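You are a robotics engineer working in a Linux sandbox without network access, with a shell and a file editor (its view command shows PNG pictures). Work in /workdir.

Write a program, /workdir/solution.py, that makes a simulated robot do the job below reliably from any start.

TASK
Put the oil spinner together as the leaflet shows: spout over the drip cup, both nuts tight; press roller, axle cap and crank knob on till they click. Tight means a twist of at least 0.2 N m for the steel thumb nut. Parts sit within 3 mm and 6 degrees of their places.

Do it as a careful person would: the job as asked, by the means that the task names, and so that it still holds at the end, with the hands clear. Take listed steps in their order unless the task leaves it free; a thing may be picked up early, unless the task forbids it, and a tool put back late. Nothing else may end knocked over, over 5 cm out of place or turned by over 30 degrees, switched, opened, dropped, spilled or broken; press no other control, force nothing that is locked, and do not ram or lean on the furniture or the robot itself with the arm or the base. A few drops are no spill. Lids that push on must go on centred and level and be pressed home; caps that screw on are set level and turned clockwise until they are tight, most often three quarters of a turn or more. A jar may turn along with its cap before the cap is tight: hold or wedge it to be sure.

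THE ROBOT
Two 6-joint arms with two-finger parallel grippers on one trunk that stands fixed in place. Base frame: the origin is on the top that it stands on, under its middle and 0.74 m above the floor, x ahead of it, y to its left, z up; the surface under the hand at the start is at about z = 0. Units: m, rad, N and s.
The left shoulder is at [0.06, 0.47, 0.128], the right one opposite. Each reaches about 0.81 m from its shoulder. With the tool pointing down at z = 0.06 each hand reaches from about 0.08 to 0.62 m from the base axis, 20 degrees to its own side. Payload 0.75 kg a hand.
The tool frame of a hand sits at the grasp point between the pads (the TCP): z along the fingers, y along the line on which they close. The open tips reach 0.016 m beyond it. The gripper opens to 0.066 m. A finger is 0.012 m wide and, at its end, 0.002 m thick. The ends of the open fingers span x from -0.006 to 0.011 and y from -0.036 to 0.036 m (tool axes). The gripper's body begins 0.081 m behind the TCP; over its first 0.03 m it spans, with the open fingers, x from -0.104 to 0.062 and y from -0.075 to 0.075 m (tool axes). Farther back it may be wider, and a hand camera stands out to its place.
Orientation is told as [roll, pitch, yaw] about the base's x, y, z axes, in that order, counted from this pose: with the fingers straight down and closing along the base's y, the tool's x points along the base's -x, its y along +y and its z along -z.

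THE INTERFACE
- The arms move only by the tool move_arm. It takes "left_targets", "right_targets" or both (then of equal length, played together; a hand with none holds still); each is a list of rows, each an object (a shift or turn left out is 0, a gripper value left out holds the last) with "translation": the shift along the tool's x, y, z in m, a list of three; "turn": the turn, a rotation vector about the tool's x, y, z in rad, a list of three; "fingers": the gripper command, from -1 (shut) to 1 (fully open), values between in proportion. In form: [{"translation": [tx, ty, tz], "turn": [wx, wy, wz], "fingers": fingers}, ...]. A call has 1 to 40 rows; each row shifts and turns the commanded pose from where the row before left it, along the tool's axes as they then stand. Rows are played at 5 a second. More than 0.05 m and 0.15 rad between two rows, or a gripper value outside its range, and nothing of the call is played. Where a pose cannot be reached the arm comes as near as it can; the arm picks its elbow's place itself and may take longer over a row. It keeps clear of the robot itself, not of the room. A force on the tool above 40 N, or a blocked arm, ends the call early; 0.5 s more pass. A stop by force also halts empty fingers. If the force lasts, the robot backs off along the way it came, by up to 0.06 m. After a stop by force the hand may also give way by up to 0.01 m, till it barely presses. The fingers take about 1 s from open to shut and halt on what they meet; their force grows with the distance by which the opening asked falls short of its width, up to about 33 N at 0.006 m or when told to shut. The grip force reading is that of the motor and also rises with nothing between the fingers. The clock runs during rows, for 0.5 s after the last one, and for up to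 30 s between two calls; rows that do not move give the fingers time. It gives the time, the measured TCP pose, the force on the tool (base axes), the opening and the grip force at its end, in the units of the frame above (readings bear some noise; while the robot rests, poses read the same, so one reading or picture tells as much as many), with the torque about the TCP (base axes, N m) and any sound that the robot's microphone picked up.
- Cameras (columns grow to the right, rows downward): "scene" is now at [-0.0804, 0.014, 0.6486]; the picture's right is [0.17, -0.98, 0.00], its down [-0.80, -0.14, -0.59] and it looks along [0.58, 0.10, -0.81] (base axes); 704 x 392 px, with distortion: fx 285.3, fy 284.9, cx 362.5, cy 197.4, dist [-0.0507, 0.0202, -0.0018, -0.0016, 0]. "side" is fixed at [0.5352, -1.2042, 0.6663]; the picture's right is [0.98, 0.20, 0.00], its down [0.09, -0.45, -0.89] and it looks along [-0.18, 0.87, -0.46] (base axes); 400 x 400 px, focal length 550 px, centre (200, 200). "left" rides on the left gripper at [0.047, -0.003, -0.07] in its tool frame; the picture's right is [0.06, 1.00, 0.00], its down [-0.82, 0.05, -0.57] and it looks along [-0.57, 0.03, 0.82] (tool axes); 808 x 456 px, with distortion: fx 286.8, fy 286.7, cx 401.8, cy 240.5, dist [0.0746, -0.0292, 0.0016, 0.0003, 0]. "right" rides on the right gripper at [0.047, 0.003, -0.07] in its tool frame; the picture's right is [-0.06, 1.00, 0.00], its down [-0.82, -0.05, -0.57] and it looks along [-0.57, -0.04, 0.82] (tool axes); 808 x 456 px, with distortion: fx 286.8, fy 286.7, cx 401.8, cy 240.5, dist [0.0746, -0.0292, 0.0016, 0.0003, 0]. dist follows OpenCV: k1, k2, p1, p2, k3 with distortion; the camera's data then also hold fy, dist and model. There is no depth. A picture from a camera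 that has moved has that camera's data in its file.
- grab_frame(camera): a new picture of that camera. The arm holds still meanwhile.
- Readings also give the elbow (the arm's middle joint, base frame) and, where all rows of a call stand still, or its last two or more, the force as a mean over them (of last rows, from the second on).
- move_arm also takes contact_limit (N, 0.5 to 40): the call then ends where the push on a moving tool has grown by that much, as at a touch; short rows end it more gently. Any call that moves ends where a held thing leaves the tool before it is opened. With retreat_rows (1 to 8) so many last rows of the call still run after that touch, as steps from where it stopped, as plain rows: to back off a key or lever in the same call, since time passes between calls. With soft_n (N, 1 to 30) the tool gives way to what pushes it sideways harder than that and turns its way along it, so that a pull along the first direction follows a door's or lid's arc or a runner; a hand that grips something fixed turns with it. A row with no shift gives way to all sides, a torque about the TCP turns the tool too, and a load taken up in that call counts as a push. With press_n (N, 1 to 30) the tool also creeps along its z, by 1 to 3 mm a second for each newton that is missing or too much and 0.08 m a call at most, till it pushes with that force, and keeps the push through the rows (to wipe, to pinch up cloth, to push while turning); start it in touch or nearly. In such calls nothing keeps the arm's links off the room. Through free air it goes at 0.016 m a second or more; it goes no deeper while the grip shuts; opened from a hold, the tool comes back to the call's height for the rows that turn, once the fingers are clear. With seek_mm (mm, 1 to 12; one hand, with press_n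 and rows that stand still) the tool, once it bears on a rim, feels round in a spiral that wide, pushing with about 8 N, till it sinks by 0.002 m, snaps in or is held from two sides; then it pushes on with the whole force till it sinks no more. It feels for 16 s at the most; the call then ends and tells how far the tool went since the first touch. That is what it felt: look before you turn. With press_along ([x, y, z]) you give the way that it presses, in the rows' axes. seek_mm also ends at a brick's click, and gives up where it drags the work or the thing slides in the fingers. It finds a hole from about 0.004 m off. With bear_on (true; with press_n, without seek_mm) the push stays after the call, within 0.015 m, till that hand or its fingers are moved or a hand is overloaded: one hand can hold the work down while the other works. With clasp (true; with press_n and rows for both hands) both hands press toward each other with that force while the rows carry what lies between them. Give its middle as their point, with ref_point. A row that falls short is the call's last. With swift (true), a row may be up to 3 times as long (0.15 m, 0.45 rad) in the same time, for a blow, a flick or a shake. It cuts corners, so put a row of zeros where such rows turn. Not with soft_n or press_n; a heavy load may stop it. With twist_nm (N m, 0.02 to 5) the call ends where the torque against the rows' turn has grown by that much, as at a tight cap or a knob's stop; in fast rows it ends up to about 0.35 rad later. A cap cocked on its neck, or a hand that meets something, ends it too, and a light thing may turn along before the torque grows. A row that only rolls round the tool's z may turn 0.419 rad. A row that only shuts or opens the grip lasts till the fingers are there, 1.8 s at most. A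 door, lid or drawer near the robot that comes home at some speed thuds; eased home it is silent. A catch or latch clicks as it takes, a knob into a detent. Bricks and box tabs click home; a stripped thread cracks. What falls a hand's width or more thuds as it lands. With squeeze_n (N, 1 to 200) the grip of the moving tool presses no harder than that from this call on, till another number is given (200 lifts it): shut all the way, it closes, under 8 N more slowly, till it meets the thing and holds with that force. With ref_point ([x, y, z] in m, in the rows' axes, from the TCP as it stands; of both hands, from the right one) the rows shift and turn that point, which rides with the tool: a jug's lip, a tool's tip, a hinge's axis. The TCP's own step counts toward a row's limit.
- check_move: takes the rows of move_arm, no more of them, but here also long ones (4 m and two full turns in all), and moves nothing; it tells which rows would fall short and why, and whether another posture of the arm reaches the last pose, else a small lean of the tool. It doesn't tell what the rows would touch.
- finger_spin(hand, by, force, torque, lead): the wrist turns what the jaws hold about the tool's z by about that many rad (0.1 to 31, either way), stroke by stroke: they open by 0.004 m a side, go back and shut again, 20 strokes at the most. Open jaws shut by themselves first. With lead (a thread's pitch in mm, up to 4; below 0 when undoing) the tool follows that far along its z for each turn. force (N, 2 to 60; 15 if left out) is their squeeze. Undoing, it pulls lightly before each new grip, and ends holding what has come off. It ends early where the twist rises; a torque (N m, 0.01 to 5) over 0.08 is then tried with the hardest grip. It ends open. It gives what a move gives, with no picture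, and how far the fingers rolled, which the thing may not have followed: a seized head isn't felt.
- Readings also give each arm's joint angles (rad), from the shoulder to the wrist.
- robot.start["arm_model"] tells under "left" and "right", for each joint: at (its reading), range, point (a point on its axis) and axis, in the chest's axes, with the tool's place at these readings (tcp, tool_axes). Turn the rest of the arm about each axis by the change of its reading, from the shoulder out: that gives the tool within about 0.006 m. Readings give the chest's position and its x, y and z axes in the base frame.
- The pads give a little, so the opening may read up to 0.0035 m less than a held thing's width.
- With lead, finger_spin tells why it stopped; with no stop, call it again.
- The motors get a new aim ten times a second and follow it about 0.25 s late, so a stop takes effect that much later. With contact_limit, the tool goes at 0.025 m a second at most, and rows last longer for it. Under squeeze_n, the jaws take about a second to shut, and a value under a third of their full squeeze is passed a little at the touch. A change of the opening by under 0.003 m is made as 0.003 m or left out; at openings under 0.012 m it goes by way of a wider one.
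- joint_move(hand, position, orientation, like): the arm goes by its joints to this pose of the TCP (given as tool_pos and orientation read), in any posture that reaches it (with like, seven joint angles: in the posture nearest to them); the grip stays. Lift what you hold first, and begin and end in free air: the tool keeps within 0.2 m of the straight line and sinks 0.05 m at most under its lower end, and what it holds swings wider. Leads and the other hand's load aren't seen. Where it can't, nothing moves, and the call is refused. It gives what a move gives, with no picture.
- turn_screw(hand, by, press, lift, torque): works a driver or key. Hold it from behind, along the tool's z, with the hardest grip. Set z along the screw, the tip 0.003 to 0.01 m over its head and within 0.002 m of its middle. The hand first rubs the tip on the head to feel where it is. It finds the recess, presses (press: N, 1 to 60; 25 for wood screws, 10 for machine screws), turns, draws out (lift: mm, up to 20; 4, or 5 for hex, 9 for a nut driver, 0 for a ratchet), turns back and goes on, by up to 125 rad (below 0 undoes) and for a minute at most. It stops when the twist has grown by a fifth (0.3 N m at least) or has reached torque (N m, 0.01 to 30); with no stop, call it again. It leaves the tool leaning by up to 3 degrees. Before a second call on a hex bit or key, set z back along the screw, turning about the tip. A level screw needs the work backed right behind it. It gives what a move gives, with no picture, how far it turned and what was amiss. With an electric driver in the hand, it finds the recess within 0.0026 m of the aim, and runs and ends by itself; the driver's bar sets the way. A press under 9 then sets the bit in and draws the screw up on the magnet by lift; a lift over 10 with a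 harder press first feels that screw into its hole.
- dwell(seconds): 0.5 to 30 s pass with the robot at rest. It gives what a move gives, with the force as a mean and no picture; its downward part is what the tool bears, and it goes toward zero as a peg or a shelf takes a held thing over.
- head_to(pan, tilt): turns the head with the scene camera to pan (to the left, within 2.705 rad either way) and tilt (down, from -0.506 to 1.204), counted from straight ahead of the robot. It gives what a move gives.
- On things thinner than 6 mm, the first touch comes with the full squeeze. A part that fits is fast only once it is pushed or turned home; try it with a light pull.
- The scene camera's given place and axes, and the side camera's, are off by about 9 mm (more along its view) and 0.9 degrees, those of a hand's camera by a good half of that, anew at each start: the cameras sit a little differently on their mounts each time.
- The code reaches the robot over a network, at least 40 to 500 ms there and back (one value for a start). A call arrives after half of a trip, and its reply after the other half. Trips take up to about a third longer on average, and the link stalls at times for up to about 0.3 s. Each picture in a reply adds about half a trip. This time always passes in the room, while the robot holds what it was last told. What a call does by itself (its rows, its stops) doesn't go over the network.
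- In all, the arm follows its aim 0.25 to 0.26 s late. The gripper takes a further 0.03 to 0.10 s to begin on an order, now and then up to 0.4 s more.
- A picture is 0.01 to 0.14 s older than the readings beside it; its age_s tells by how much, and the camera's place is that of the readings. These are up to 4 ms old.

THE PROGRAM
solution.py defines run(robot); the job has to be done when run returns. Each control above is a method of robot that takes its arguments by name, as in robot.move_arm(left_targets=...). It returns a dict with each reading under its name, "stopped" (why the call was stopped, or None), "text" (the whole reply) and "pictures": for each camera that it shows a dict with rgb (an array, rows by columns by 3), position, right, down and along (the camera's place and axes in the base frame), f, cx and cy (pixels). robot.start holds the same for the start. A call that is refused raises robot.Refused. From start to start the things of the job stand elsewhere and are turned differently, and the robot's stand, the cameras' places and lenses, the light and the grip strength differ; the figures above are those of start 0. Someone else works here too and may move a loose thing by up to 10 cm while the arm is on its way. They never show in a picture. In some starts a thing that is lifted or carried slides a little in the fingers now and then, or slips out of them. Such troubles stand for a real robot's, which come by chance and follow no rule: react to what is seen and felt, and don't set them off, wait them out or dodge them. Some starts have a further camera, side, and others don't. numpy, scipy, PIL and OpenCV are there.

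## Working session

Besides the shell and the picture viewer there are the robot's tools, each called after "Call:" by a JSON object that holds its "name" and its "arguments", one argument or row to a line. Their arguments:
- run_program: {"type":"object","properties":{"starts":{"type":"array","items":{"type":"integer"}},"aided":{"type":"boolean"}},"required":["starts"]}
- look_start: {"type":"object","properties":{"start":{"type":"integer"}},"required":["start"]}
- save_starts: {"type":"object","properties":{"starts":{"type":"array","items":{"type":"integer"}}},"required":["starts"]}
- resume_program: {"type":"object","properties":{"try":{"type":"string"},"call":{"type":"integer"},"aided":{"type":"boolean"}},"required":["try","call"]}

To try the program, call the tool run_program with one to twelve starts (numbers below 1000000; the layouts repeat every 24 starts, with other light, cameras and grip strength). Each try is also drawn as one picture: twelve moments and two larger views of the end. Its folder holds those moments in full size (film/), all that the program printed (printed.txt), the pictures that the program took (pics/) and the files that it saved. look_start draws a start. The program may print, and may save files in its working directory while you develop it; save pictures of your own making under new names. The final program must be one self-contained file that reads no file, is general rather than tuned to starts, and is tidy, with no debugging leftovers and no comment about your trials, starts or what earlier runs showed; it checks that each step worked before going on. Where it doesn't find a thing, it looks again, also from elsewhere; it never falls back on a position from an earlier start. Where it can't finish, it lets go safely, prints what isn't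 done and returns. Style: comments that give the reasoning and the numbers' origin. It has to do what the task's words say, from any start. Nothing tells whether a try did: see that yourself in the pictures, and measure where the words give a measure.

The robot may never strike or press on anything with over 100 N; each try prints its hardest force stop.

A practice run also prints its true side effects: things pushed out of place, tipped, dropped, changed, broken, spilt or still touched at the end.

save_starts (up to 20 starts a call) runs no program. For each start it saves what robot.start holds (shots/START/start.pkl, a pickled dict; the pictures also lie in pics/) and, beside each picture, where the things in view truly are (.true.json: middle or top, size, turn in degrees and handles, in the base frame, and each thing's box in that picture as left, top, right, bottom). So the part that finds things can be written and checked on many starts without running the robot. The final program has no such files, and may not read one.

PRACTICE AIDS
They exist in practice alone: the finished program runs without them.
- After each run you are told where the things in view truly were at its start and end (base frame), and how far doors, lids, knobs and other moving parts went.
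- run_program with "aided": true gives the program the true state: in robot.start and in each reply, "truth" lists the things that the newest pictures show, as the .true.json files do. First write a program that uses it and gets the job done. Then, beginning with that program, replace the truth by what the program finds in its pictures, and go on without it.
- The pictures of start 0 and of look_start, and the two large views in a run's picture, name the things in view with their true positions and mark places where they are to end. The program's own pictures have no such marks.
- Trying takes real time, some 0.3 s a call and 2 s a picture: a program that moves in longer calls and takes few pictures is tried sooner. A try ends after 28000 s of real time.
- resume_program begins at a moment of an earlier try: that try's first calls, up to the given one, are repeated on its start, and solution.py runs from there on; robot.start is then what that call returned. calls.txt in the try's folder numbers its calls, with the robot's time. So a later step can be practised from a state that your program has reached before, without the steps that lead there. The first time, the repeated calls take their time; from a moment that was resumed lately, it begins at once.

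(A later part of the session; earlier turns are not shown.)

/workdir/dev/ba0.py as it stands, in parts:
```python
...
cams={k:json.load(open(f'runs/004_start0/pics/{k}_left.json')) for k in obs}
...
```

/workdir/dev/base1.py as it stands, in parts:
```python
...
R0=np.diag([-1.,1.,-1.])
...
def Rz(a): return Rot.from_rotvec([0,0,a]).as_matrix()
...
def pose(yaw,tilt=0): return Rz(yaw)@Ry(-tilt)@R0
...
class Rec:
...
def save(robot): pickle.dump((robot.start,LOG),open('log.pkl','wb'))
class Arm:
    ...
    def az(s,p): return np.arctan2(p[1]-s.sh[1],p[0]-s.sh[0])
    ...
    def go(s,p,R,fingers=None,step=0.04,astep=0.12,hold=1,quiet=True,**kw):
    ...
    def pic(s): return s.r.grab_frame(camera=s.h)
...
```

```bash
cd /workdir; cat > dev/vis.py <<'EOF'
import numpy as np, cv2
from scipy.spatial.transform import Rotation
MM=1e-3
def rot(v): return Rotation.from_rotvec(v).as_matrix()
def rotvec(R): return Rotation.from_matrix(R).as_rotvec()
def frame(R=np.eye(3),p=(0,0,0)):
    T=np.eye(4);T[:3,:3]=R;T[:3,3]=p;return T
def inv(T): return frame(T[:3,:3].T,-T[:3,:3].T@T[:3,3])
def apply(T,P): return np.asarray(P)@T[:3,:3].T+T[:3,3]
def unit(v): 
    v=np.asarray(v,float); return v/(np.linalg.norm(v,axis=-1,keepdims=True)+1e-12)
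def nudge(d): return frame(rot(d[:3]),d[3:])
class View:
    def __init__(s,pic):
        s.raw=pic['rgb']; s.rgb=cv2.GaussianBlur(pic['rgb'].astype(np.float32),(0,0),0.7)
        s.f=np.array([pic['f'],pic.get('fy',pic['f'])]);s.c=np.array([pic['cx'],pic['cy']])
        s.dist=np.array(pic.get('dist',np.zeros(5)),float)
        R=Rotation.from_matrix(np.array([pic['right'],pic['down'],pic['along']]).T).as_matrix()
        s.read=frame(R,pic['position']); s.h,s.w=s.rgb.shape[:2]
    def project(s,P):
        z=np.maximum(P[...,2],1e-3);x=np.clip(P[...,0]/z,-1.9,1.9);y=np.clip(P[...,1]/z,-1.3,1.3)
        k1,k2,p1,p2,k3=s.dist;r2=x*x+y*y;g=1+r2*(k1+r2*(k2+r2*k3))
        return np.stack([x*g+2*p1*x*y+p2*(r2+2*x*x),y*g+p1*(r2+2*y*y)+2*p2*x*y],-1)*s.f+s.c
    def rays(s,px):
        px=np.asarray(px,float);d=np.concatenate([(px-s.c)/s.f,np.ones(px.shape[:-1]+(1,))],-1)
        for _ in range(8): d[...,:2]+=(px-s.project(d))/s.f
        return d
    def sample(s,px,img=None):
        px=px.astype(np.float32)
        return cv2.remap(s.rgb if img is None else img,px[...,0],px[...,1],cv2.INTER_LINEAR,borderMode=cv2.BORDER_REPLICATE)
class Tube:
    def __init__(s,r,z0,z1,bore=0,at=(0,0),edges='tsi',r0=None,bevel=0.0):
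        s.r,s.z0,s.z1,s.bore,s.bevel=r*MM,z0*MM,z1*MM,bore*MM,bevel*MM;s.at=np.array([at[0],at[1],0.])*MM;s.edges=edges;s.r0=s.r if r0 is None else r0*MM
    def outline(s,eye,dens,n0=None):
        P=[];T=[];b=s.bevel
        for key,r,z in (('t',s.r-b,s.z1-b),('b',s.r0-b,s.z0+b),('i',s.bore,s.z1)):
            if key in s.edges and r>0:
                a=np.linspace(0,2*np.pi,int(np.clip(2*np.pi*round(r,3)*dens,12,120)) if n0 is None else n0,endpoint=False);c,n=np.cos(a),np.sin(a)
                P.append(np.c_[r*c,r*n,np.full(len(a),z)]);T.append(np.c_[-n,c,0*a])
        e=eye-s.at;d=np.hypot(e[0],e[1])
        if 's' in s.edges:
            u=np.linspace(0.08,0.92,int(np.clip((s.z1-s.z0)*dens,3,40)) if n0 is None else n0//2)
            re=s.r0+(s.r-s.r0)*(e[2]-s.z0)/(s.z1-s.z0)
            for sign in (-1,1):
                a=np.arctan2(e[1],e[0])+sign*np.arccos(np.clip(re/max(d,1e-6),-1,1))
                A=np.array([s.r0*np.cos(a),s.r0*np.sin(a),s.z0]);B=np.array([s.r*np.cos(a),s.r*np.sin(a),s.z1])
                P.append(A+u[:,None]*(B-A));T.append(np.tile(unit(B-A),(len(u),1)))
        if not P: return np.zeros((0,3)),np.zeros((0,3))
        return np.vstack(P)+s.at,np.vstack(T)
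    def hides(s,eye,P):
        m=0.25*MM+1.2*s.bevel
        e=eye-s.at;D=P-eye;dz=np.where(abs(D[:,2])<1e-9,1e-9,D[:,2])
        ta,tb=(s.z0+m-e[2])/dz,(s.z1-m-e[2])/dz
        lo,hi=np.maximum(np.minimum(ta,tb),0),np.minimum(np.maximum(ta,tb),1)
        a=D[:,0]**2+D[:,1]**2+1e-12;b=D[:,:2]@e[:2];c=e[:2]@e[:2]
        r2=lambda t:a*t*t+2*b*t+c
        return (lo<hi)&(r2(np.clip(-b/a,lo,hi))<(min(s.r,s.r0)-m)**2)&(np.maximum(r2(lo),r2(hi))>(s.bore+m)**2*(s.bore>0))
class Slab:
    def __init__(s,corners,z0,z1,edges='t',trim=0.0):
        s.c=np.array(corners,float)*MM;s.z0,s.z1=z0*MM,z1*MM;s.edges=edges;s.trim=trim*MM
        s.t=unit(np.roll(s.c,-1,0)-s.c);s.n=np.c_[s.t[:,1],-s.t[:,0]]
    def outline(s,eye,dens,n0=None):
        P=[];T=[]
        for a,b,t in zip(s.c,np.roll(s.c,-1,0),s.t):
            L=np.linalg.norm(b-a);u=np.linspace(s.trim,L-s.trim,int(np.clip(L*dens,3,60)) if n0 is None else n0//2)
            for key,z in (('t',s.z1),('b',s.z0)):
                if key in s.edges: P.append(np.c_[a+u[:,None]*t,np.full(len(u),z)]);T.append(np.tile([*t,0],(len(u),1)))
        return np.vstack(P),np.vstack(T)
    def hides(s,eye,P):
        N=np.vstack([np.c_[s.n,0*s.n[:,0]],[0,0,1],[0,0,-1]]);d=np.r_[(s.n*s.c).sum(1),s.z1,-s.z0]-0.3*MM
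        return hull_hides(N,d,eye,P)
def hull_hides(N,d,eye,P):
    den=(P-eye)@N.T;den=np.where(abs(den)<1e-12,1e-12,den);t=(d-N@eye)/den
    return np.maximum(np.where(den<0,t,0).max(1),0)<np.minimum(np.where(den>0,t,1).min(1),1)
MIX=np.array([[1/3,1/3,1/3],[1.0,-1.0,0],[0.5,0.5,-1.0]],np.float32).T*np.float32([1,1.0,1.0])
def profiles(view,px,nrm,reach):
    u=np.arange(-reach-1,reach+1.01,0.5);tan=np.c_[-nrm[:,1],nrm[:,0]]
    pts=px[:,None]+u[None,:,None]*nrm[:,None]
    v=sum(view.sample(pts+k*tan[:,None]) for k in (-1.,0.,1.))/3
    v=np.sqrt(np.maximum(v,0)+10)@MIX
    g=np.linalg.norm(v[:,4:]-v[:,:-4],axis=2)
    return u[2:-2],g
def match(view,px,nrm,reach,floor=0.25):
    u,g=profiles(view,px,nrm,reach)
    peak=(g[:,1:-1]>g[:,:-2])&(g[:,1:-1]>=g[:,2:])&(g[:,1:-1]>floor)
    sc=np.where(peak,np.sqrt(np.minimum(g[:,1:-1],2.5))*np.exp(-0.5*(u[1:-1]/(0.6*reach))**2),0)
    k=sc.argmax(1)+1;i=np.arange(len(px));a,b,c=g[i,k-1],g[i,k],g[i,k+1]
    return u[k]+0.5*0.5*(a-c)/np.minimum(a-2*b+c,-1e-6),np.where(sc.max(1)>0,np.minimum(b,1.5)/1.5,0)
EOF
cat > dev/shape.py <<'EOF'
import sys; sys.path.insert(0,'/workdir/dev')
from vis import *
import json,pickle
from scipy.optimize import least_squares
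def load(f):
    c=json.load(open(f+'.json'));c['rgb']=cv2.imread(f+'.png')[...,::-1].copy();return View(c)
def fmask(views):
    m=np.max([v.raw.max(2) for v in views],0)<85
    m=cv2.morphologyEx(m.astype(np.uint8),cv2.MORPH_OPEN,np.ones((7,7)))
    m=cv2.morphologyEx(m,cv2.MORPH_CLOSE,np.ones((25,25)))
    return cv2.dilate(m,np.ones((13,13)))>0
def pts(solids,eye,n0=40):
    o=[s.outline(eye,0,n0) for s in solids];return np.vstack([a for a,b in o]),np.vstack([b for a,b in o]),np.concatenate([np.full(len(a),i) for i,(a,b) in enumerate(o)])
def fit_shape(views,Ts,build,par,fixed=(),mask=None,reaches=(6,5,4,3,3,2,2),n0=40,prior=20.0,Tprior=(0.05,0.02)):
    """Ts: object->camera"""
    names=[k for k in par if k not in fixed];par=dict(par);p0=dict(par);Ts=list(Ts)
    for reach in reaches:
        S=build(par);data=[]
        for v,T in zip(views,Ts):
            eye=inv(T)[:3,3];P,Tn,idx=pts(S,eye,n0);ok=np.ones(len(P),bool)
            for s in S: ok&=~s.hides(eye,P)
            px=v.project(apply(T,P));t=unit(v.project(apply(T,P+1e-4*Tn))-px);n=np.c_[t[:,1],-t[:,0]]
            ok&=(px[:,0]>8)&(px[:,0]<v.w-8)&(px[:,1]>8)&(px[:,1]<v.h-8)
            if mask is not None: ok&=~mask[np.clip(px[:,1].astype(int),0,v.h-1),np.clip(px[:,0].astype(int),0,v.w-1)]
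            d,w=match(v,px,n,reach);ok&=w>0
            data.append((ok,px+d[:,None]*n,n,w,idx,px,d))
        def res(x):
            q=dict(par);q.update({k:par[k]+x[i] for i,k in enumerate(names)});S=build(q);r=[]
            for j,(v,T,(ok,m,n,w,*_)) in enumerate(zip(views,Ts,data)):
                dx=x[len(names)+6*j:][:6]*1e-3;T=T@nudge(dx);P,_,_=pts(S,inv(T)[:3,3],n0)
                r.append((((v.project(apply(T,P))-m)*n).sum(1)*np.sqrt(w))[ok]);r.append(dx/np.repeat(Tprior,3))
            r.append([(q[k]-p0[k])/prior for k in names])
            return np.concatenate(r)
        s=least_squares(res,np.zeros(len(names)+6*len(views)),loss='soft_l1' if reach>3 else 'cauchy',f_scale=0.5 if reach>2 else 0.3,diff_step=None,max_nfev=8,x_scale=1.0)
        for i,k in enumerate(names): par[k]+=s.x[i]
        Ts=[T@nudge(s.x[len(names)+6*j:][:6]*1e-3) for j,T in enumerate(Ts)]
    print('mad',np.median(abs(s.fun)).round(3),{k:round(float(v),2) for k,v in par.items()})
    return par,Ts,data
def draw(v,d,scale=2,box=None):
    ok,m,n,w,idx,px,dd=d
    im=cv2.resize(v.raw[...,::-1],None,fx=scale,fy=scale,interpolation=cv2.INTER_CUBIC)
    for p,e in zip(px[ok],dd[ok]): cv2.circle(im,tuple(((p+0.5)*scale-0.5).round().astype(int)),1,(0,255,255) if abs(e)<0.7 else (0,0,255),-1)
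    if box is not None: im=im[box[1]*scale:box[3]*scale,box[0]*scale:box[2]*scale]
    return im[::-1,::-1]
EOF
cat >> dev/ba0.py <<'EOF'
import pickle
To=np.eye(4);To[:3,:3]=R.T;To[:3,3]=P['pin']*[1,1,0]+[0,0,0.004];out={}
for (k,c),d in zip(cams.items(),D):
    T=np.eye(4);T[:3,:3]=Rot.from_rotvec(d[:3]).as_matrix()@Rot.from_matrix(np.array([c['right'],c['down'],c['along']]).T).as_matrix();T[:3,3]=np.array(c['position'])+d[3:]
    out[k]=np.linalg.inv(T)@To
pickle.dump(out,open('/tmp/T0.pkl','wb'))
EOF
python3 dev/ba0.py >/dev/null; cat > dev/fitbase.py <<'EOF'
from shape import *
T0=pickle.load(open('/tmp/T0.pkl','rb'))
D='/workdir/runs/004_start0/pics/'
views=[load(D+k+'_left') for k in T0]
mask=fmask(views)
def build(p):
    z=p['z']
    S=[Slab([(-p['w0'],p['y0']),(p['w0'],p['y0']),(p['w1'],p['y1']),(p['w2'],p['y2']),(-p['w2'],p['y2']),(-p['w1'],p['y1'])],z-12,z,'t',12),
       Tube(p['pr'],p['pz']-3,p['pz'],edges='t'),Tube(p['nr'],z,p['pz']-3,edges=''),
       Tube(p['cr'],p['pz'],p['cz'],edges='t'),Tube(p['r'],p['cz'],p['pinz'],edges='s'),
       Tube(p['rr'],z,p['rz'],p['ri'],(0,p['ry']),'ti'),
       Slab([(p['lx0'],p['ly0']),(p['lx1'],p['ly0']),(p['lx1'],p['ly1']),(p['lx0'],p['ly1'])],z,z+0.1,'t',2)]
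    for s in (-1,1):
        S+=[Tube(p['qr'],z,p['qz'],at=(s*p['qx'],0),edges='ts'),Tube(p['sr'],p['qz'],p['sz'],at=(s*p['qx'],0),edges='s'),Tube(p['fr'],z+15,p['fz'],at=(s*p['fx'],p['fy']),edges='s')]
    return S
par=dict(z=17.4,w0=40,y0=-138,w1=124,y1=-50,w2=120,y2=53,pr=43,pz=44.6,nr=35,cr=10,cz=61,r=4,pinz=100,rr=27,rz=21,ri=23,ry=-105,lx0=-97,lx1=-43,ly0=-66,ly1=-44,qr=8,qz=105,qx=107,sr=4,sz=164,fr=3,fz=66,fx=10,fy=-73)
par,Ts,data=fit_shape(views,list(T0.values()),build,par,fixed=('z','nr','pinz','sz','fz','qx'),mask=mask,reaches=(8,8,6,5,4,3,3,2,2))
pickle.dump((par,dict(zip(T0,Ts))),open('/tmp/T1.pkl','wb'))
ims=[draw(views[i],data[i],2,(210,0,610,400)) for i in (2,3,4,5)]
cv2.imwrite('/tmp/a.png',np.vstack([np.hstack(ims[:2]),np.hstack(ims[2:])]))
EOF
cd dev; time python3 fitbase.py
```

```text
mad 0.183 {'z': 17.4, 'w0': 37.83, 'y0': -135.57, 'w1': 123.41, 'y1': -48.29, 'w2': 123.47, 'y2': 56.2, 'pr': 47.68, 'pz': 51.82, 'nr': 35.0, 'cr': 11.88, 'cz': 65.13, 'r': 3.73, 'pinz': 100.0, 'rr': 23.15, 'rz': 19.42, 'ri': 23.15, 'ry': -103.57, 'lx0': -95.5, 'lx1': -41.56, 'ly0': -67.05, 'ly1': -43.81, 'qr': 8.37, 'qz': 107.02, 'qx': 107.0, 'sr': 3.74, 'sz': 164.0, 'fr': 2.72, 'fz': 66.0, 'fx': 9.72, 'fy': -73.09}
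real	0m53.820s
user	0m59.623s
sys	0m0.576s
```

View /tmp/a.png

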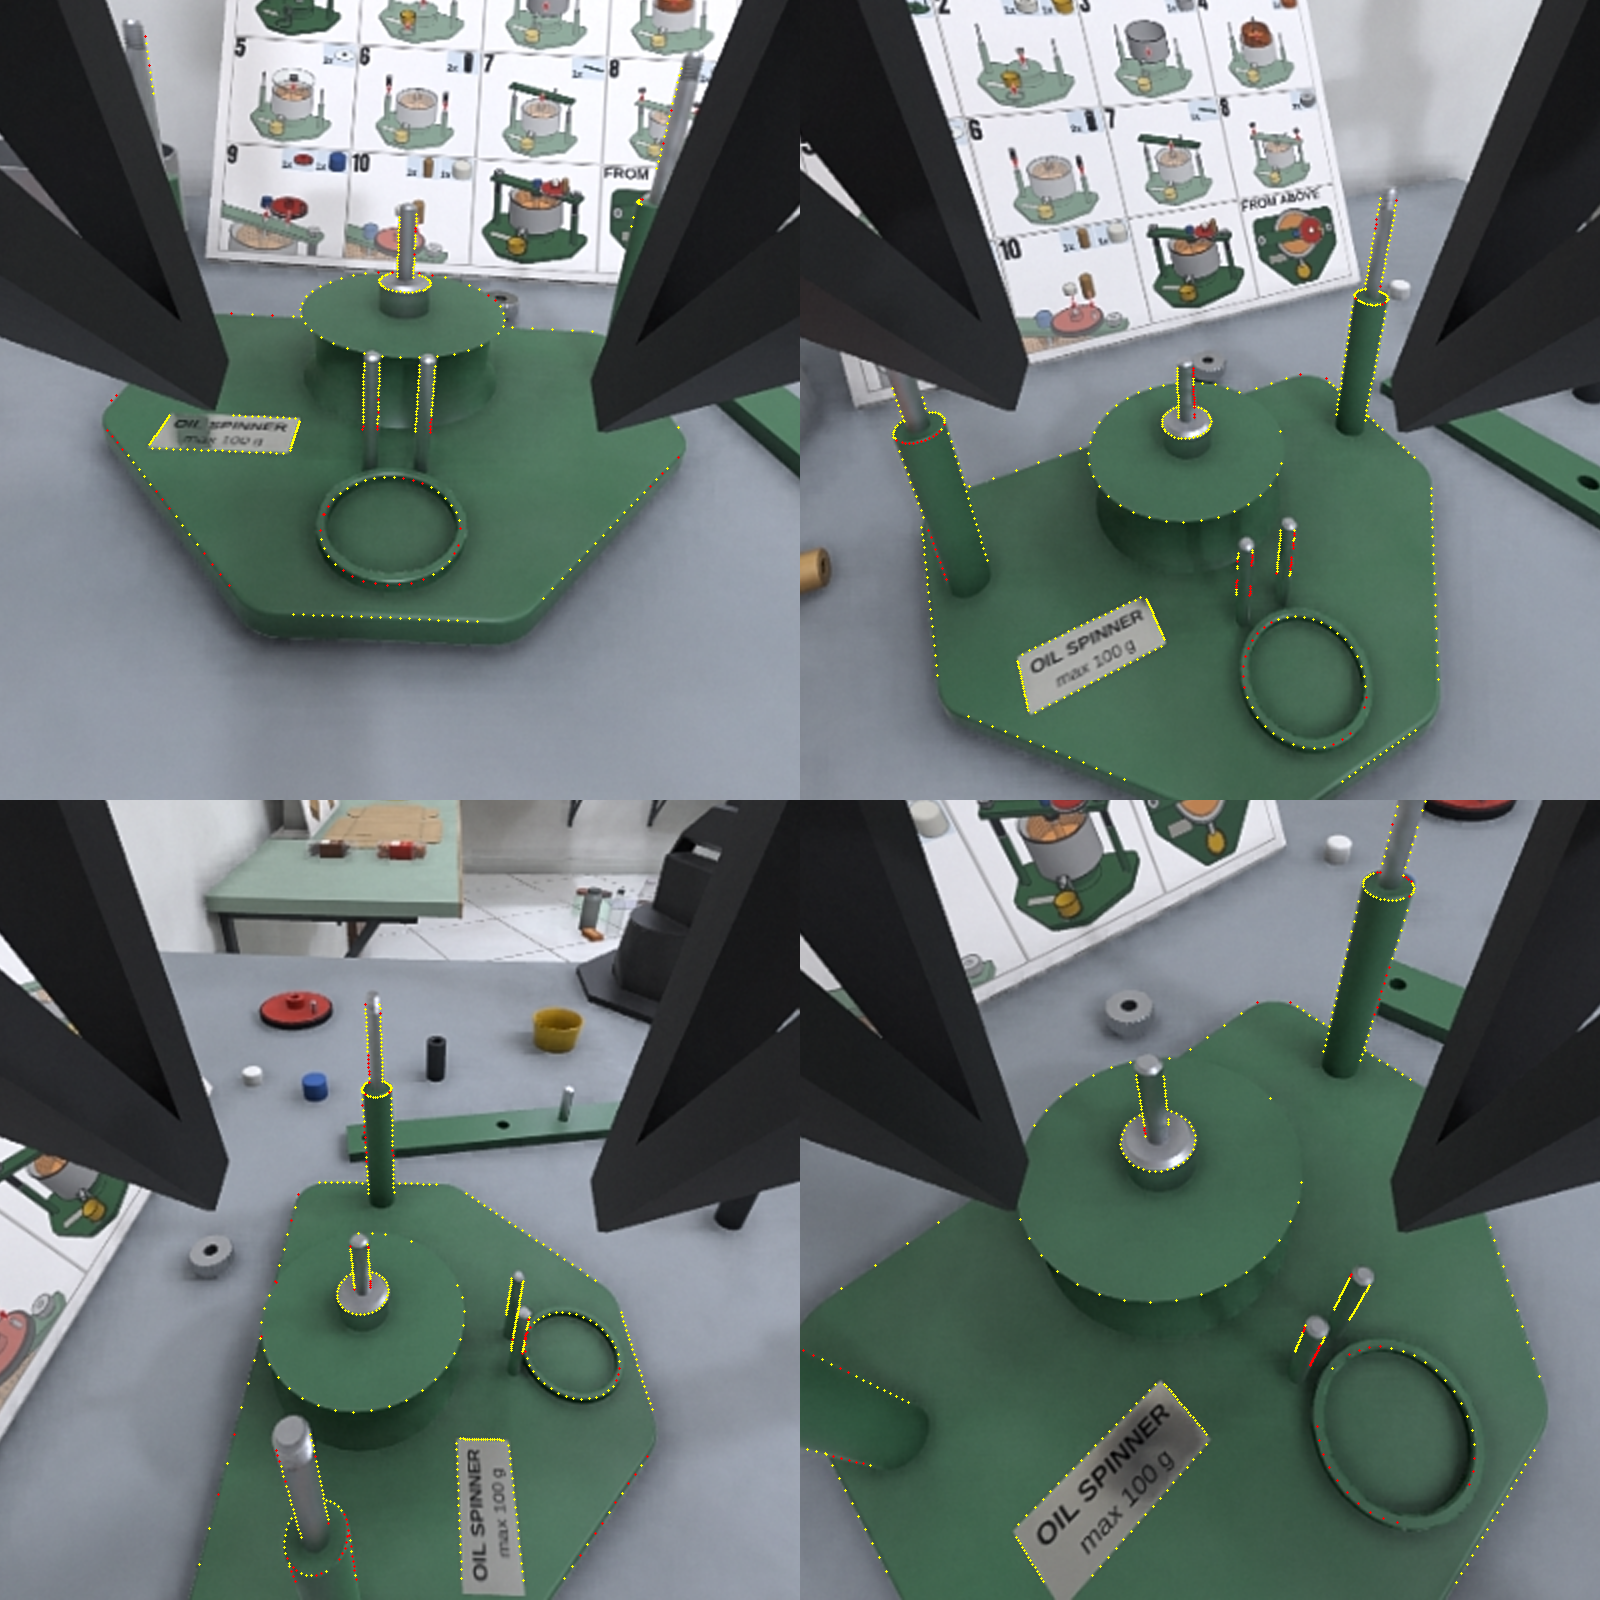

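```bash
cd /workdir; cat dev/base1.py > solution.py; cat >> solution.py <<'EOF'
def run(robot):
    robot=Rec(robot)
    b=[t for t in robot.start['truth'] if t['name']=='spinner base'][0]
    a=np.radians(b['yaw']);c=np.array([b['centre'][0],b['centre'][1],0])+Rz(a)@[0,0.041,0]
    L=Arm(robot,'left');Rr=Arm(robot,'right')
    rng=np.random.default_rng(int(c[0]*1e4))
    for A in (L,Rr): A.go([0.25,0.40*np.sign(A.sh[1]),0.33],R0)
    for A in (L,Rr):
        for f in (-0.7,0,1):
            A.go(A.p,A.R,fingers=f,hold=5); A.pic()
        n=0
        while n<16:
            d=rng.uniform(0.0,0.33);yaw=A.az(c)+rng.uniform(-1.2,1.2);tilt=rng.uniform(-0.2,0.7) if rng.random()<0.6 else 0
            p=c-d*np.array([np.cos(yaw),np.sin(yaw),0])+[0,0,rng.uniform(0.225,0.33)]
            R=pose(yaw+rng.uniform(-0.25,0.25),tilt)
            view=np.arctan2(d+0.06,p[2]+0.02)-tilt-0.6
            if not A.ok(p,R) or np.linalg.norm((p-A.sh)[:2])<0.25 or abs(view+0.15)>0.4 or p[0]>0.46 or p[0]<0.1: continue
            A.go(p,R,hold=2); A.pic(); n+=1
            if n%4==0:
                for k in range(2):
                    A.go(A.p+rng.uniform(-0.012,0.012,3),R,hold=2); A.pic()
        A.go([0.25,0.40*np.sign(A.sh[1]),0.33],R0)
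    if abs(b['yaw']+88)<1:
        A=Rr;p=c+Rz(a)@[0.112,0,0.09];R=pose(A.az(p),0.5)
        A.go(p+[0,0,0.14]-0.03*R[:,2],R);A.go(p-0.03*R[:,2],R);A.go(p,R);A.go(p,R,fingers=-1,hold=6)
        for k in range(8): A.go(A.p+[-0.015,-0.005,0],R,step=0.005,quiet=False)
        A.go(A.p,R,fingers=1,hold=6);A.go(A.p+[0,0,0.15],R)
    save(robot)
EOF
```

```text
(no output)
```

Call:
{"name": "run_program", "arguments": {
  "starts": [0,4,5],
  "aided": true
}}

```text
start 0: the program ran to its end; ended at 156 s after 126 calls; force stops 0; side effects: none; picture: runs/005_start0/film.png
truly, at the start (base frame, m): spinner base middle [0.325, 0.033, 0.084], turned -88.0 degrees; drip cup middle [0.214, -0.328, 0.014], turned -37.0 degrees; bearing bush middle [0.085, -0.231, 0.005], turned 82.0 degrees; spinner drum middle [0.56, 0.294, 0.04], turned 95.0 degrees; spinner basket middle [0.282, 0.298, 0.048], turned -85.0 degrees; spinner lid middle [0.269, 0.484, 0.011], turned 159.0 degrees; spacer sleeve middle [0.13, -0.085, 0.02], turned -131.0 degrees; spacer sleeve middle [0.336, -0.258, 0.02], turned 61.0 degrees; bridge bar middle [0.279, -0.173, 0.021], turned -169.0 degrees; hand wheel middle [0.496, -0.377, 0.013], turned 146.0 degrees; steel thumb nut middle [0.109, -0.173, 0.007], turned -112.0 degrees; steel thumb nut middle [0.472, -0.028, 0.007], turned -40.0 degrees; drive roller middle [0.445, -0.221, 0.009], turned -32.0 degrees; axle cap middle [0.507, -0.239, 0.007], turned 174.0 degrees; crank knob middle [0.407, 0.225, 0.009], turned 86.0 degrees; oil spinner leaflet middle [0.634, -0.01, 0.133], turned -90.0 degrees
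truly, at the end (base frame, m): spinner base middle [0.3, 0.02, 0.084], turned -107.0 degrees; drip cup middle [0.214, -0.328, 0.014], turned -37.0 degrees; bearing bush middle [0.085, -0.231, 0.005], turned 82.0 degrees; spinner drum middle [0.56, 0.294, 0.04], turned 95.0 degrees; spinner basket middle [0.282, 0.298, 0.048], turned -85.0 degrees; spinner lid middle [0.269, 0.484, 0.011], turned 159.0 degrees; spacer sleeve middle [0.13, -0.085, 0.02], turned -131.0 degrees; spacer sleeve middle [0.336, -0.258, 0.02], turned 61.0 degrees; bridge bar middle [0.279, -0.173, 0.021], turned -169.0 degrees; hand wheel middle [0.496, -0.377, 0.013], turned 146.0 degrees; steel thumb nut middle [0.109, -0.173, 0.007], turned -112.0 degrees; steel thumb nut middle [0.472, -0.028, 0.007], turned -40.0 degrees; drive roller middle [0.445, -0.221, 0.009], turned -32.0 degrees; axle cap middle [0.507, -0.239, 0.007], turned 174.0 degrees; crank knob middle [0.407, 0.225, 0.009], turned 86.0 degrees; oil spinner leaflet middle [0.634, -0.01, 0.133], turned -90.0 degrees
right cmd [ 0.3549 -0.0825  0.09  ] err [8.  1.3 1.6] aerr [ 0.36 -0.29 -1.  ] F [17.3, 15.3, 2.8] stop None t 140.0
right cmd [ 0.3399 -0.0875  0.09  ] err [10.1 -1.1  1.5] aerr [ 0.57 -0.21 -1.69] F [18.0, 14.7, 2.4] stop None t 141.6
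right cmd [ 0.3249 -0.0925  0.09  ] err [11.7 -1.9  1.3] aerr [ 0.42 -0.21 -1.98] F [18.2, 12.2, 2.2] stop None t 143.2
right cmd [ 0.3099 -0.0975  0.09  ] err [12.3 -1.6  0.9] aerr [ 0.29 -0.37 -1.97] F [18.3, 11.4, 2.3] stop None t 144.8
right cmd [ 0.2949 -0.1025  0.09  ] err [11.7 -1.6  0.3] aerr [ 0.   -0.45 -1.6 ] F [16.6, 11.3, 0.9] stop None t 146.3
right cmd [ 0.2799 -0.1075  0.09  ] err [-0.6  0.7 -6.4] aerr [-1.05  0.7  -0.25] F [-1.7, -0.2, -1.1] stop stopped in row 5 (right hand): the held thing left the tool; the commanded pose is now the measured one t 148.2
right cmd [ 0.2649 -0.1125  0.09  ] err [  1.6   1.  -13. ] aerr [-1.91  1.19 -0.56] F [7.4, 12.5, -2.2] stop None t 149.7
right cmd [ 0.2499 -0.1175  0.09  ] err [  1.5   1.6 -11.5] aerr [-1.77  1.08 -0.45] F [6.8, 11.9, -2.3] stop None t 151.3

start 4: the program ran to its end; ended at 179 s after 112 calls; force stops 0; side effects: none; picture: runs/005_start4/film.png
truly, at the start (base frame, m): spinner base middle [0.234, 0.05, 0.084], turned -90.0 degrees; drip cup middle [0.004, -0.334, 0.014], turned 91.0 degrees; bearing bush middle [0.435, -0.305, 0.005], turned -13.0 degrees; spinner drum middle [0.403, 0.319, 0.04], turned -160.0 degrees; spinner basket middle [0.197, 0.288, 0.048], turned -79.0 degrees; spinner lid middle [0.396, 0.514, 0.011], turned -1.0 degrees; spacer sleeve middle [0.2, -0.347, 0.02], turned 156.0 degrees; spacer sleeve middle [0.036, -0.136, 0.02], turned 101.0 degrees; bridge bar middle [0.365, -0.228, 0.021], turned -98.0 degrees; hand wheel middle [0.238, -0.19, 0.013], turned -25.0 degrees; steel thumb nut middle [0.277, -0.282, 0.007], turned -49.0 degrees; steel thumb nut middle [0.169, -0.297, 0.007], turned -102.0 degrees; drive roller middle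 [0.271, -0.333, 0.009], turned 64.0 degrees; axle cap middle [0.062, -0.293, 0.007], turned -26.0 degrees; crank knob middle [0.381, 0.125, 0.009], turned -152.0 degrees; oil spinner leaflet middle [0.534, -0.01, 0.133], turned -90.0 degrees
truly, at the end (base frame, m): spinner base middle [0.234, 0.05, 0.084], turned -90.0 degrees; drip cup middle [0.004, -0.334, 0.014], turned 91.0 degrees; bearing bush middle [0.435, -0.305, 0.005], turned -13.0 degrees; spinner drum middle [0.403, 0.319, 0.04], turned -160.0 degrees; spinner basket middle [0.197, 0.288, 0.048], turned -79.0 degrees; spinner lid middle [0.396, 0.514, 0.011], turned -1.0 degrees; spacer sleeve middle [0.2, -0.347, 0.02], turned 156.0 degrees; spacer sleeve middle [0.036, -0.136, 0.02], turned 101.0 degrees; bridge bar middle [0.365, -0.228, 0.021], turned -98.0 degrees; hand wheel middle [0.238, -0.19, 0.013], turned -25.0 degrees; steel thumb nut middle [0.277, -0.282, 0.007], turned -49.0 degrees; steel thumb nut middle [0.169, -0.297, 0.007], turned -102.0 degrees; drive roller middle [0.271, -0.333, 0.009], turned 64.0 degrees; axle cap middle [0.062, -0.293, 0.007], turned -26.0 degrees; crank knob middle [0.381, 0.125, 0.009], turned -152.0 degrees

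start 5: the program ran to its end; ended at 145 s after 112 calls; force stops 0; side effects: none; picture: runs/005_start5/film.png
truly, at the start (base frame, m): spinner base middle [0.242, 0.029, 0.084], turned -20.0 degrees; drip cup middle [0.235, -0.247, 0.014], turned -129.0 degrees; bearing bush middle [0.395, -0.278, 0.005], turned 21.0 degrees; spinner drum middle [0.565, 0.355, 0.04], turned -33.0 degrees; spinner basket middle [0.28, 0.26, 0.048], turned 85.0 degrees; spinner lid middle [0.228, 0.488, 0.011], turned 122.0 degrees; spacer sleeve middle [0.113, -0.265, 0.02], turned 64.0 degrees; spacer sleeve middle [0.173, -0.181, 0.02], turned 122.0 degrees; bridge bar middle [0.472, -0.237, 0.021], turned -83.0 degrees; hand wheel middle [0.37, -0.175, 0.013], turned -70.0 degrees; steel thumb nut middle [0.171, -0.376, 0.007], turned 127.0 degrees; steel thumb nut middle [0.343, -0.424, 0.007], turned -173.0 degrees; drive roller middle [0.491, 0.079, 0.009], turned -157.0 degrees; axle cap middle [0.115, -0.339, 0.007], turned -26.0 degrees; crank knob middle [0.424, 0.3, 0.009], turned -135.0 degrees; oil spinner leaflet middle [0.627, -0.009, 0.133], turned -91.0 degrees
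truly, at the end (base frame, m): spinner base middle [0.242, 0.029, 0.084], turned -20.0 degrees; drip cup middle [0.235, -0.247, 0.014], turned -129.0 degrees; bearing bush middle [0.395, -0.278, 0.005], turned 21.0 degrees; spinner drum middle [0.565, 0.355, 0.04], turned -33.0 degrees; spinner basket middle [0.28, 0.26, 0.048], turned 85.0 degrees; spinner lid middle [0.228, 0.488, 0.011], turned 122.0 degrees; spacer sleeve middle [0.113, -0.265, 0.02], turned 64.0 degrees; spacer sleeve middle [0.173, -0.181, 0.02], turned 122.0 degrees; bridge bar middle [0.472, -0.237, 0.021], turned -83.0 degrees; hand wheel middle [0.37, -0.175, 0.013], turned -70.0 degrees; steel thumb nut middle [0.171, -0.376, 0.007], turned 127.0 degrees; steel thumb nut middle [0.343, -0.424, 0.007], turned -173.0 degrees; drive roller middle [0.491, 0.079, 0.009], turned -157.0 degrees; axle cap middle [0.115, -0.339, 0.007], turned -26.0 degrees; crank knob middle [0.424, 0.3, 0.009], turned -135.0 degrees
```

```bash
cd /workdir; ls runs
```

```text
002_start0
003_start1
004_start0
005_start0
005_start4
005_start5
```

```bash
cd /workdir; cat > dev/kin.py <<'EOF'
from vis import *
UPPER,FORE,HAND=0.3059,0.3,0.1998
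UP=np.array([0,0,1.])
def Rz(a): return rot([0,0,a])
def Ry(a): return rot([0,a,0])
def Rx(a): return rot([a,0,0])
def ik(sh,T):
    W=T[:3,3]-HAND*T[:3,2]-sh;d=min(np.linalg.norm(W),UPPER+FORE-1e-6)
    q1=np.arctan2(W[1],W[0]);el=np.arctan2(W[2],np.hypot(W[0],W[1]))
    q2=-(el+np.arccos((UPPER**2+d*d-FORE**2)/(2*UPPER*d)));q3=np.arccos((d*d-UPPER**2-FORE**2)/(2*UPPER*FORE))
    M=(Rz(q1)@Ry(q2+q3)).T@T[:3,:3]@TOOL.T
    q5=np.arccos(np.clip(M[0,0],-1,1));q4=np.arctan2(M[1,0],-M[2,0]);q6=np.arctan2(M[0,1],M[0,2])
    return np.array([q1,q2,q3,q4,q5,q6])
TOOL=np.array([[0,0,1],[0,1,0],[-1,0,0.]])
def chain(sh,q):
    R=np.eye(3);p=np.array(sh,float);ax=[];pt=[]
    for a,k,l in zip(q,(2,1,1,0,1,0),(0,UPPER,FORE,0,0,HAND)):
        ax.append(R[:,k].copy());pt.append(p.copy());R=R@rot(np.eye(3)[k]*a);p=p+l*R[:,0]
    return frame(R@TOOL,p),np.array(ax),np.array(pt)
def fk(sh,q): return chain(sh,q)[0]
SH={'left':np.array([0.06,0.47,0.128]),'right':np.array([0.06,-0.47,0.128])}
def read_pose(r,h): return frame(Rotation.from_euler('xyz',r[h+'_orientation']).as_matrix()@np.diag([-1.,1,-1]),r[h+'_tool_pos'])
EOF
cat > dev/track.py <<'EOF'
from shape import *
from kin import *
def base_model(p=None):
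    z=14
    S=[Slab([(-39.6,-141.9),(39.6,-141.9),(129.2,-50.5),(129.2,58.8),(-129.2,58.8),(-129.2,-50.5)],0,z,'t',12),
       Tube(50,47,50,edges='t'),Tube(38,z,47,edges=''),Tube(12.4,50,64,edges='t'),Tube(4,64,100,edges='s'),
       Tube(24.2,z,16,0,(0,-108.4),'t'),
       Slab([(-100,-70.2),(-43.5,-70.2),(-43.5,-45.9),(-100,-45.9)],z,z+0.1,'t',2)]
    for s in (-1,1):
        S+=[Tube(8.8,z,108,at=(s*112,0),edges='ts'),Tube(4,108,168,at=(s*112,0),edges='s'),Tube(3,z+15,66,at=(s*10.2,-76.5),edges='s')]
    return S
def visible(v,S,T,mask,dens=300):
    eye=inv(T)[:3,3];o=[s.outline(eye,dens) for s in S];P=np.vstack([a for a,b in o]);Tn=np.vstack([b for a,b in o]);ok=np.ones(len(P),bool)
    for s in S: ok&=~s.hides(eye,P)
    px=v.project(apply(T,P));t=unit(v.project(apply(T,P+1e-4*Tn))-px);n=np.c_[t[:,1],-t[:,0]]
    ok&=(px[:,0]>8)&(px[:,0]<v.w-8)&(px[:,1]>8)&(px[:,1]<v.h-8)
    ok&=~mask[np.clip(px[:,1].astype(int),0,v.h-1),np.clip(px[:,0].astype(int),0,v.w-1)]
    return P[ok],Tn[ok],px[ok],n[ok]
def track(v,S,T,mask,coarse=True):
    if coarse:
        g=np.sqrt(v.rgb+10);g=cv2.GaussianBlur(g[...,1]-0.5*(g[...,0]+g[...,2]),(0,0),1.5)
        gx,gy=cv2.Sobel(g,cv2.CV_32F,1,0),cv2.Sobel(g,cv2.CV_32F,0,1)
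        P,Tn,px,n=visible(v,S,T,mask);X=apply(T,P);best=[]
        for rz in np.radians(np.arange(-6,6.1,2)):
          for rx in np.radians(np.arange(-7,7.1,0.7)):
            Rs=Rotation.from_rotvec([[rx,ry,rz] for ry in np.radians(np.arange(-7,7.1,0.7))]).as_matrix()
            q=v.project(np.einsum('kij,nj->kni',Rs,X));s=np.minimum(abs(v.sample(q,gx)*n[:,0]+v.sample(q,gy)*n[:,1]),1.5).mean(1)
            best.append((s.max(),Rs[s.argmax()]))
        T=frame(max(best,key=lambda b:b[0])[1])@T
    for reach in (9,8,6,5,4,3,3,2,2):
        P,Tn,px,n=visible(v,S,T,mask);d,w=match(v,px,n,reach)
        J=np.stack([((v.project(apply(T@nudge(e*1e-5),P))-px)*n).sum(1)/1e-5 for e in np.eye(6)],1);x=np.zeros(6)
        for k in range(5):
            r=d-J@x;W=w/(1+(r/(0.17*reach))**2);H=J.T@(W[:,None]*J);x=np.linalg.solve(H+np.diag([1e3]*3+[1e4]*3),J.T@(W*d))
        T=T@nudge(x)
    r=d-J@x
    return T,np.mean((abs(r)<0.7)&(w>0)),len(r),(w>0,None,n,w,None,px,r)
def dataset(run):
    st,LOG=pickle.load(open(run+'/log.pkl','rb'));out=[];cmd={};last=st
    mount={h:inv(read_pose(st,h))@View(st['pictures'][h]).read for h in SH}
    for n,kw,r in LOG:
        if n=='cmd': cmd[kw]=frame(r[1],r[0])
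        elif n=='grab_frame':
            h=kw['camera'];out.append(dict(h=h,v=View(r['pictures'][h]),cmd=cmd[h],last=last))
        else: last=r
    b=[t for t in st['truth'] if t['name']=='spinner base'][0];a=np.radians(b['yaw'])
    B=frame(Rz(a),np.array([b['centre'][0],b['centre'][1],0])+Rz(a)@[0,0.041,0])
    return st,out,mount,B
if __name__=='__main__':
    import sys
    for run in sys.argv[1:]:
        st,out,mount,B=dataset(run);S=base_model();res=[]
        for h in SH:
            o=[d for d in out if d['h']==h][3:];mask=fmask([d['v'] for d in o]);line=''
            for d in o:
                T,q,n,dd=track(d['v'],S,inv(d['v'].read)@B,mask)
                res.append(dict(h=h,T=T,q=q,n=n,read=d['v'].read,cmd=d['cmd'],last={k:x for k,x in d['last'].items() if k not in('truth','pictures')}));line+=f' {q:.2f}'
            print(h,line)
        pickle.dump((res,mount,B),open(run+'/cal.pkl','wb'))
EOF
cd dev; time python3 track.py ../runs/005_start{0,4,5}
```

```text
left  0.83 0.87 0.88 0.84 0.84 0.86 0.79 0.76 0.77 0.80 0.79 0.79 0.82 0.85 0.81 0.80 0.83 0.77 0.77 0.83 0.85 0.83 0.84 0.83
right  0.82 0.83 0.77 0.79 0.81 0.80 0.82 0.89 0.68 0.79 0.81 0.80 0.88 0.84 0.88 0.84 0.83 0.87 0.78 0.81 0.87 0.76 0.76 0.75
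left  0.77 0.75 0.69 0.70 0.76 0.76 0.76 0.76 0.79 0.76 0.81 0.81 0.65 0.80 0.77 0.77 0.79 0.79 0.80 0.78 0.83 0.58 0.57 0.57
right  0.73 0.75 0.74 0.78 0.78 0.77 0.74 0.74 0.80 0.77 0.77 0.77 0.79 0.80 0.82 0.80 0.82 0.76 0.78 0.84 0.78 0.85 0.87 0.89
left  0.78 0.85 0.86 0.84 0.83 0.82 0.83 0.83 0.77 0.88 0.89 0.88 0.80 0.80 0.88 0.86 0.85 0.86 0.88 0.78 0.88 0.84 0.85 0.85
right  0.85 0.80 0.92 0.86 0.87 0.86 0.84 0.86 0.86 0.85 0.87 0.84 0.81 0.86 0.85 0.83 0.84 0.83 0.91 0.91 0.84 0.85 0.86 0.85
real	1m43.440s
user	1m30.518s
sys	0m12.724s
```

```bash
cd /workdir/dev; cat > armfit.py <<'EOF'
from track import *
np.set_printoptions(linewidth=200,suppress=True,precision=2)
def grav(sh,q):
    T,ax,pt=chain(sh,q);g=np.array([0,0,-9.81])
    m=[(0.8,(pt[1]+pt[2])/2,1),(0.9,(pt[2]+pt[3])/2,2),(0.9,T[:3,3]-0.12*T[:3,2],5)]
    return np.array([sum(ax[j]@np.cross(c-pt[j],k*g) for k,c,l in m if l>=j) for j in range(6)])
for run in ('../runs/005_start0','../runs/005_start4','../runs/005_start5'):
    res,mount,B=pickle.load(open(run+'/cal.pkl','rb'))
    for h in SH:
        D=[d for d in res if d['h']==h]
        for d in D:
            d['q_']=ik(SH[h],d['read']@inv(mount[h]));d['qc']=ik(SH[h],d['cmd']);d['g']=grav(SH[h],d['q_'])
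            d['qt']=ik(SH[h],B@inv(d['T'])@inv(mount[h]))
        if run.endswith('0') and h=='left':
            print(mount[h]); 
            for d in D[:16]: print(d['q_'],np.degrees(d['qt']-d['q_']),np.degrees(d['qc']-d['q_']),d['g'][1:5])
        def r(x,mode):
            out=[]
            for d in D:
                dq=x[:6].copy()
                if mode>=1: dq=dq+x[15:21]*d['g']
                if mode>=2: dq=dq+x[21:27]*np.tanh((d['qc']-d['q_'])/0.003)
                C=fk(SH[h],d['q_']+dq)@mount[h]@nudge(x[6:12]);Bb=B@frame(Rz(x[12]),[x[13],x[14],0])
                E=inv(C@inv(mount[h]))@Bb@inv(d['T'])@inv(mount[h]);out+=list(rotvec(E[:3,:3])/0.003)+list(E[:3,3]/0.001)
            return np.r_[out,x[:6]/0.1,x[6:9]/0.02,x[9:12]/0.01,x[12]/0.005,x[13:15]/0.0005,x[15:]/0.1]
        for mode in (0,1,2):
            s=least_squares(r,np.zeros(27),args=(mode,),loss='soft_l1');e=s.fun[:6*len(D)].reshape(-1,6)
            print(run[-1],h,mode,'rms deg/mm',np.degrees(e[:,:3].std(0)*0.003),e[:,3:].std(0),'off',np.degrees(s.x[:6]),'mnt',np.degrees(s.x[6:9]),s.x[9:12]*1e3, *(('g',np.degrees(s.x[16:20])) if mode==1 else ('b',np.degrees(s.x[21:27])) if mode==2 else ()))
EOF
python3 armfit.py
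```

```text
[[ 0.06 -0.82 -0.57  0.05]
 [ 1.    0.05  0.04 -0.  ]
 [-0.   -0.58  0.82 -0.07]
 [ 0.    0.    0.    1.  ]]
[-0.81 -1.56  1.37 -0.01  1.75  0.4 ] [-0.17 -0.68 -0.35  0.08  0.32 -0.02] [-0.32  1.13 -0.77  0.43 -0.12  0.3 ] [3.98 3.91 0.01 0.  ]
[-1.07 -1.19  0.88  0.06  1.77 -0.52] [-0.76 -0.66  0.23  0.35 -0.59 -0.76] [-0.11  0.72 -0.1   0.22 -0.08 -0.01] [ 6.29  3.86 -0.04  0.08]
[-1.59 -0.89  0.63  0.61  1.8  -1.44] [-1.4   1.35 -2.07  1.32  0.66 -0.46] [ 0.21  0.46  0.03 -0.19 -0.37 -0.11] [ 7.95  3.82 -0.38  0.05]
[-0.91 -0.89  0.45 -0.05  1.95  0.55] [ 0.25 -1.31  1.59 -0.32 -0.96  0.16] [ 0.1   0.7  -0.42  0.27  0.16  0.29] [7.78 3.63 0.03 0.05]
[-0.89 -0.89  0.47 -0.05  1.91  0.56] [ 0.18 -1.46  1.71 -0.21 -1.02  0.15] [ 0.15  0.79  0.09  0.21 -0.06  0.38] [7.86 3.68 0.03 0.05]
[-0.88 -0.89  0.54 -0.05  1.87  0.57] [ 0.15 -1.05  1.08 -0.21 -0.65  0.14] [ 0.14 -1.34  0.5   0.21 -0.18  0.31] [7.94 3.77 0.03 0.03]
[-0.91 -1.3   1.16 -0.01  1.72  0.19] [-0.42 -0.68 -0.27  0.15  0.25 -0.37] [-0.16 -0.96  0.01  0.51  0.12 -0.14] [ 5.7   3.93  0.01 -0.01]
[-0.59 -1.03  0.85 -0.01  1.74  1.25] [ 0.21 -0.53 -0.14  0.15  0.25  0.34] [-0.    0.76 -0.57  0.52 -0.16  0.41] [7.34 3.91 0.01 0.  ]
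[-0.6  -1.41  1.28 -0.21  1.55  0.87] [ 0.31 -0.93  0.43 -0.02 -0.03  0.43] [-0.66 -0.51 -0.38  0.64 -0.07 -0.52] [5.1  4.04 0.14 0.11]
[-0.71 -1.12  0.93 -0.01  1.76  0.94] [ 0.18 -0.9   0.43  0.01 -0.17  0.29] [-0.18  0.99 -0.99  0.75  0.27  0.29] [6.79 3.9  0.01 0.  ]
[-0.74 -1.12  0.93 -0.01  1.76  0.92] [ 0.15 -0.97  0.62  0.01 -0.36  0.24] [-0.2   0.3  -0.25  0.73  0.01 -0.07] [6.78 3.9  0.01 0.  ]
[-0.72 -1.13  0.98 -0.01  1.74  0.94] [ 0.16 -0.9   0.48  0.02 -0.27  0.28] [ 0.13 -0.93 -0.55  0.7   0.12  0.29] [ 6.76  3.92  0.01 -0.02]
[-1.3  -1.59  1.46  0.2   1.38 -0.57] [-1.81 -0.54 -0.07  1.18  0.08 -1.62] [ 0.48 -0.55 -0.07 -0.3   0.13  0.5 ] [ 4.04  4.16 -0.14  0.22]
[-0.93 -0.8   0.49 -0.01  1.87  0.68] [ 0.08 -1.23  1.31 -0.11 -0.8   0.13] [ 0.18  0.99 -1.12  0.41  0.67  0.48] [8.37 3.79 0.   0.01]
[-0.88 -1.41  1.31 -0.01  1.68  0.14] [-0.6  -0.97  0.1   0.25 -0.01 -0.53] [ 0.04 -0.81 -0.09  0.49  0.16 -0.38] [ 4.98  3.94  0.01 -0.01]
[-1.15 -1.21  1.09 -0.    1.69 -0.52] [-0.92 -0.79  0.24  0.46 -0.64 -0.77] [ 0.03  1.05 -0.8   0.05  0.34  0.03] [6.25 3.95 0.   0.01]
0 left 0 rms deg/mm [0.12 0.11 0.06] [0.47 0.45 0.65] off [-0.31  0.16 -0.25  0.48 -0.51  0.33] mnt [-0.35 -0.27 -0.17] [-0.38 -1.56 -6.33]
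0 left 1 rms deg/mm [0.12 0.1  0.06] [0.52 0.49 0.64] off [-0.31  0.13 -0.41  0.49 -0.51  0.35] mnt [-0.34 -0.29 -0.18] [-0.33 -1.61 -6.26] g [ 0.    0.04 -0.25  0.49]
0 left 2 rms deg/mm [0.11 0.09 0.06] [0.5  0.53 0.63] off [-0.33  0.19 -0.4   0.53 -0.51  0.34] mnt [-0.32 -0.3  -0.18] [-0.25 -1.68 -6.3 ] b [ 0.    0.02  0.05 -0.07 -0.    0.02]
0 right 0 rms deg/mm [0.06 0.08 0.06] [0.63 0.37 1.37] off [-0.34  0.06  0.51  0.98 -0.52 -3.03] mnt [-0.26 -0.11 -0.2 ] [-0.94  4.57  5.19]
0 right 1 rms deg/mm [0.06 0.09 0.06] [0.66 0.36 1.32] off [-0.34  0.01  1.3   0.97 -0.59 -3.06] mnt [-0.24 -0.1  -0.19] [-1.02  4.54  5.11] g [ 0.   -0.19 -0.1   0.56]
0 right 2 rms deg/mm [0.06 0.09 0.06] [0.62 0.39 1.18] off [-0.35  0.18  1.43  1.01 -0.64 -2.99] mnt [-0.16 -0.1  -0.19] [-0.67  4.24  5.23] b [-0.01  0.06 -0.03 -0.08 -0.01  0.01]
4 left 0 rms deg/mm [0.08 0.08 0.09] [0.31 0.34 0.76] off [ 0.56 -0.19  0.27 -2.98 -1.1   0.96] mnt [0.23 0.3  0.22] [ 3.03 -2.45 -5.33]
4 left 1 rms deg/mm [0.08 0.09 0.09] [0.29 0.34 0.7 ] off [ 0.56 -0.36  0.53 -2.98 -1.17  0.92] mnt [0.24 0.3  0.21] [ 2.99 -2.27 -5.53] g [ 0.02 -0.05 -0.08 -0.25]
4 left 2 rms deg/mm [0.08 0.09 0.09] [0.32 0.33 0.68] off [ 0.57 -0.37  0.59 -3.   -1.15  0.93] mnt [0.25 0.3  0.21] [ 2.99 -2.32 -5.44] b [-0.02  0.01  0.   -0.03 -0.01 -0.01]
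4 right 0 rms deg/mm [0.1  0.08 0.12] [0.81 0.52 1.23] off [-0.45 -0.35  0.3   2.27 -0.94 -0.31] mnt [-0.27 -0.17 -0.16] [1.4  3.24 4.5 ]
4 right 1 rms deg/mm [0.1  0.07 0.12] [0.74 0.51 1.25] off [-0.48 -0.29  0.74  2.29 -0.93 -0.29] mnt [-0.29 -0.19 -0.17] [1.52 3.09 4.67] g [-0.01 -0.11  0.28  0.63]
4 right 2 rms deg/mm [0.1  0.08 0.12] [0.72 0.5  1.16] off [-0.48 -0.19  0.47  2.13 -0.92 -0.32] mnt [-0.29 -0.21 -0.18] [1.55 3.02 4.65] b [0.02 0.05 0.03 0.19 0.03 0.01]
5 left 0 rms deg/mm [0.12 0.09 0.08] [0.5  0.57 0.55] off [-0.58  0.13  0.32  1.89 -0.07  2.48] mnt [-0.18  0.11  0.22] [-2.38 -3.59 -7.37]
5 left 1 rms deg/mm [0.11 0.1  0.08] [0.49 0.55 0.46] off [-0.58  0.35  0.94  1.88 -0.11  2.42] mnt [-0.18  0.1   0.22] [-2.49 -3.46 -7.56] g [-0.03 -0.16 -0.63  0.52]
5 left 2 rms deg/mm [0.11 0.09 0.08] [0.43 0.54 0.46] off [-0.59  0.37  0.93  1.8  -0.12  2.42] mnt [-0.16  0.1   0.21] [-2.5  -3.51 -7.64] b [ 0.02  0.01  0.01 -0.11 -0.01 -0.03]
5 right 0 rms deg/mm [0.06 0.12 0.09] [0.34 0.57 0.74] off [ 0.01  0.04 -0.52  0.12  0.74 -4.23] mnt [-0.05  0.12 -0.05] [-2.89 -0.89 -0.66]
5 right 1 rms deg/mm [0.06 0.1  0.09] [0.34 0.58 0.71] off [ 0.   -0.13  0.22  0.14  0.76 -4.19] mnt [-0.14  0.09 -0.07] [-2.77 -0.94 -0.63] g [ 0.02 -0.17  0.4   0.41]
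5 right 2 rms deg/mm [0.06 0.08 0.09] [0.4  0.59 0.67] off [ 0.   -0.14  0.29  0.1   0.77 -4.2 ] mnt [-0.16  0.08 -0.08] [-2.82 -0.92 -0.64] b [ 0.01 -0.01  0.02  0.08  0.01  0.03]
```

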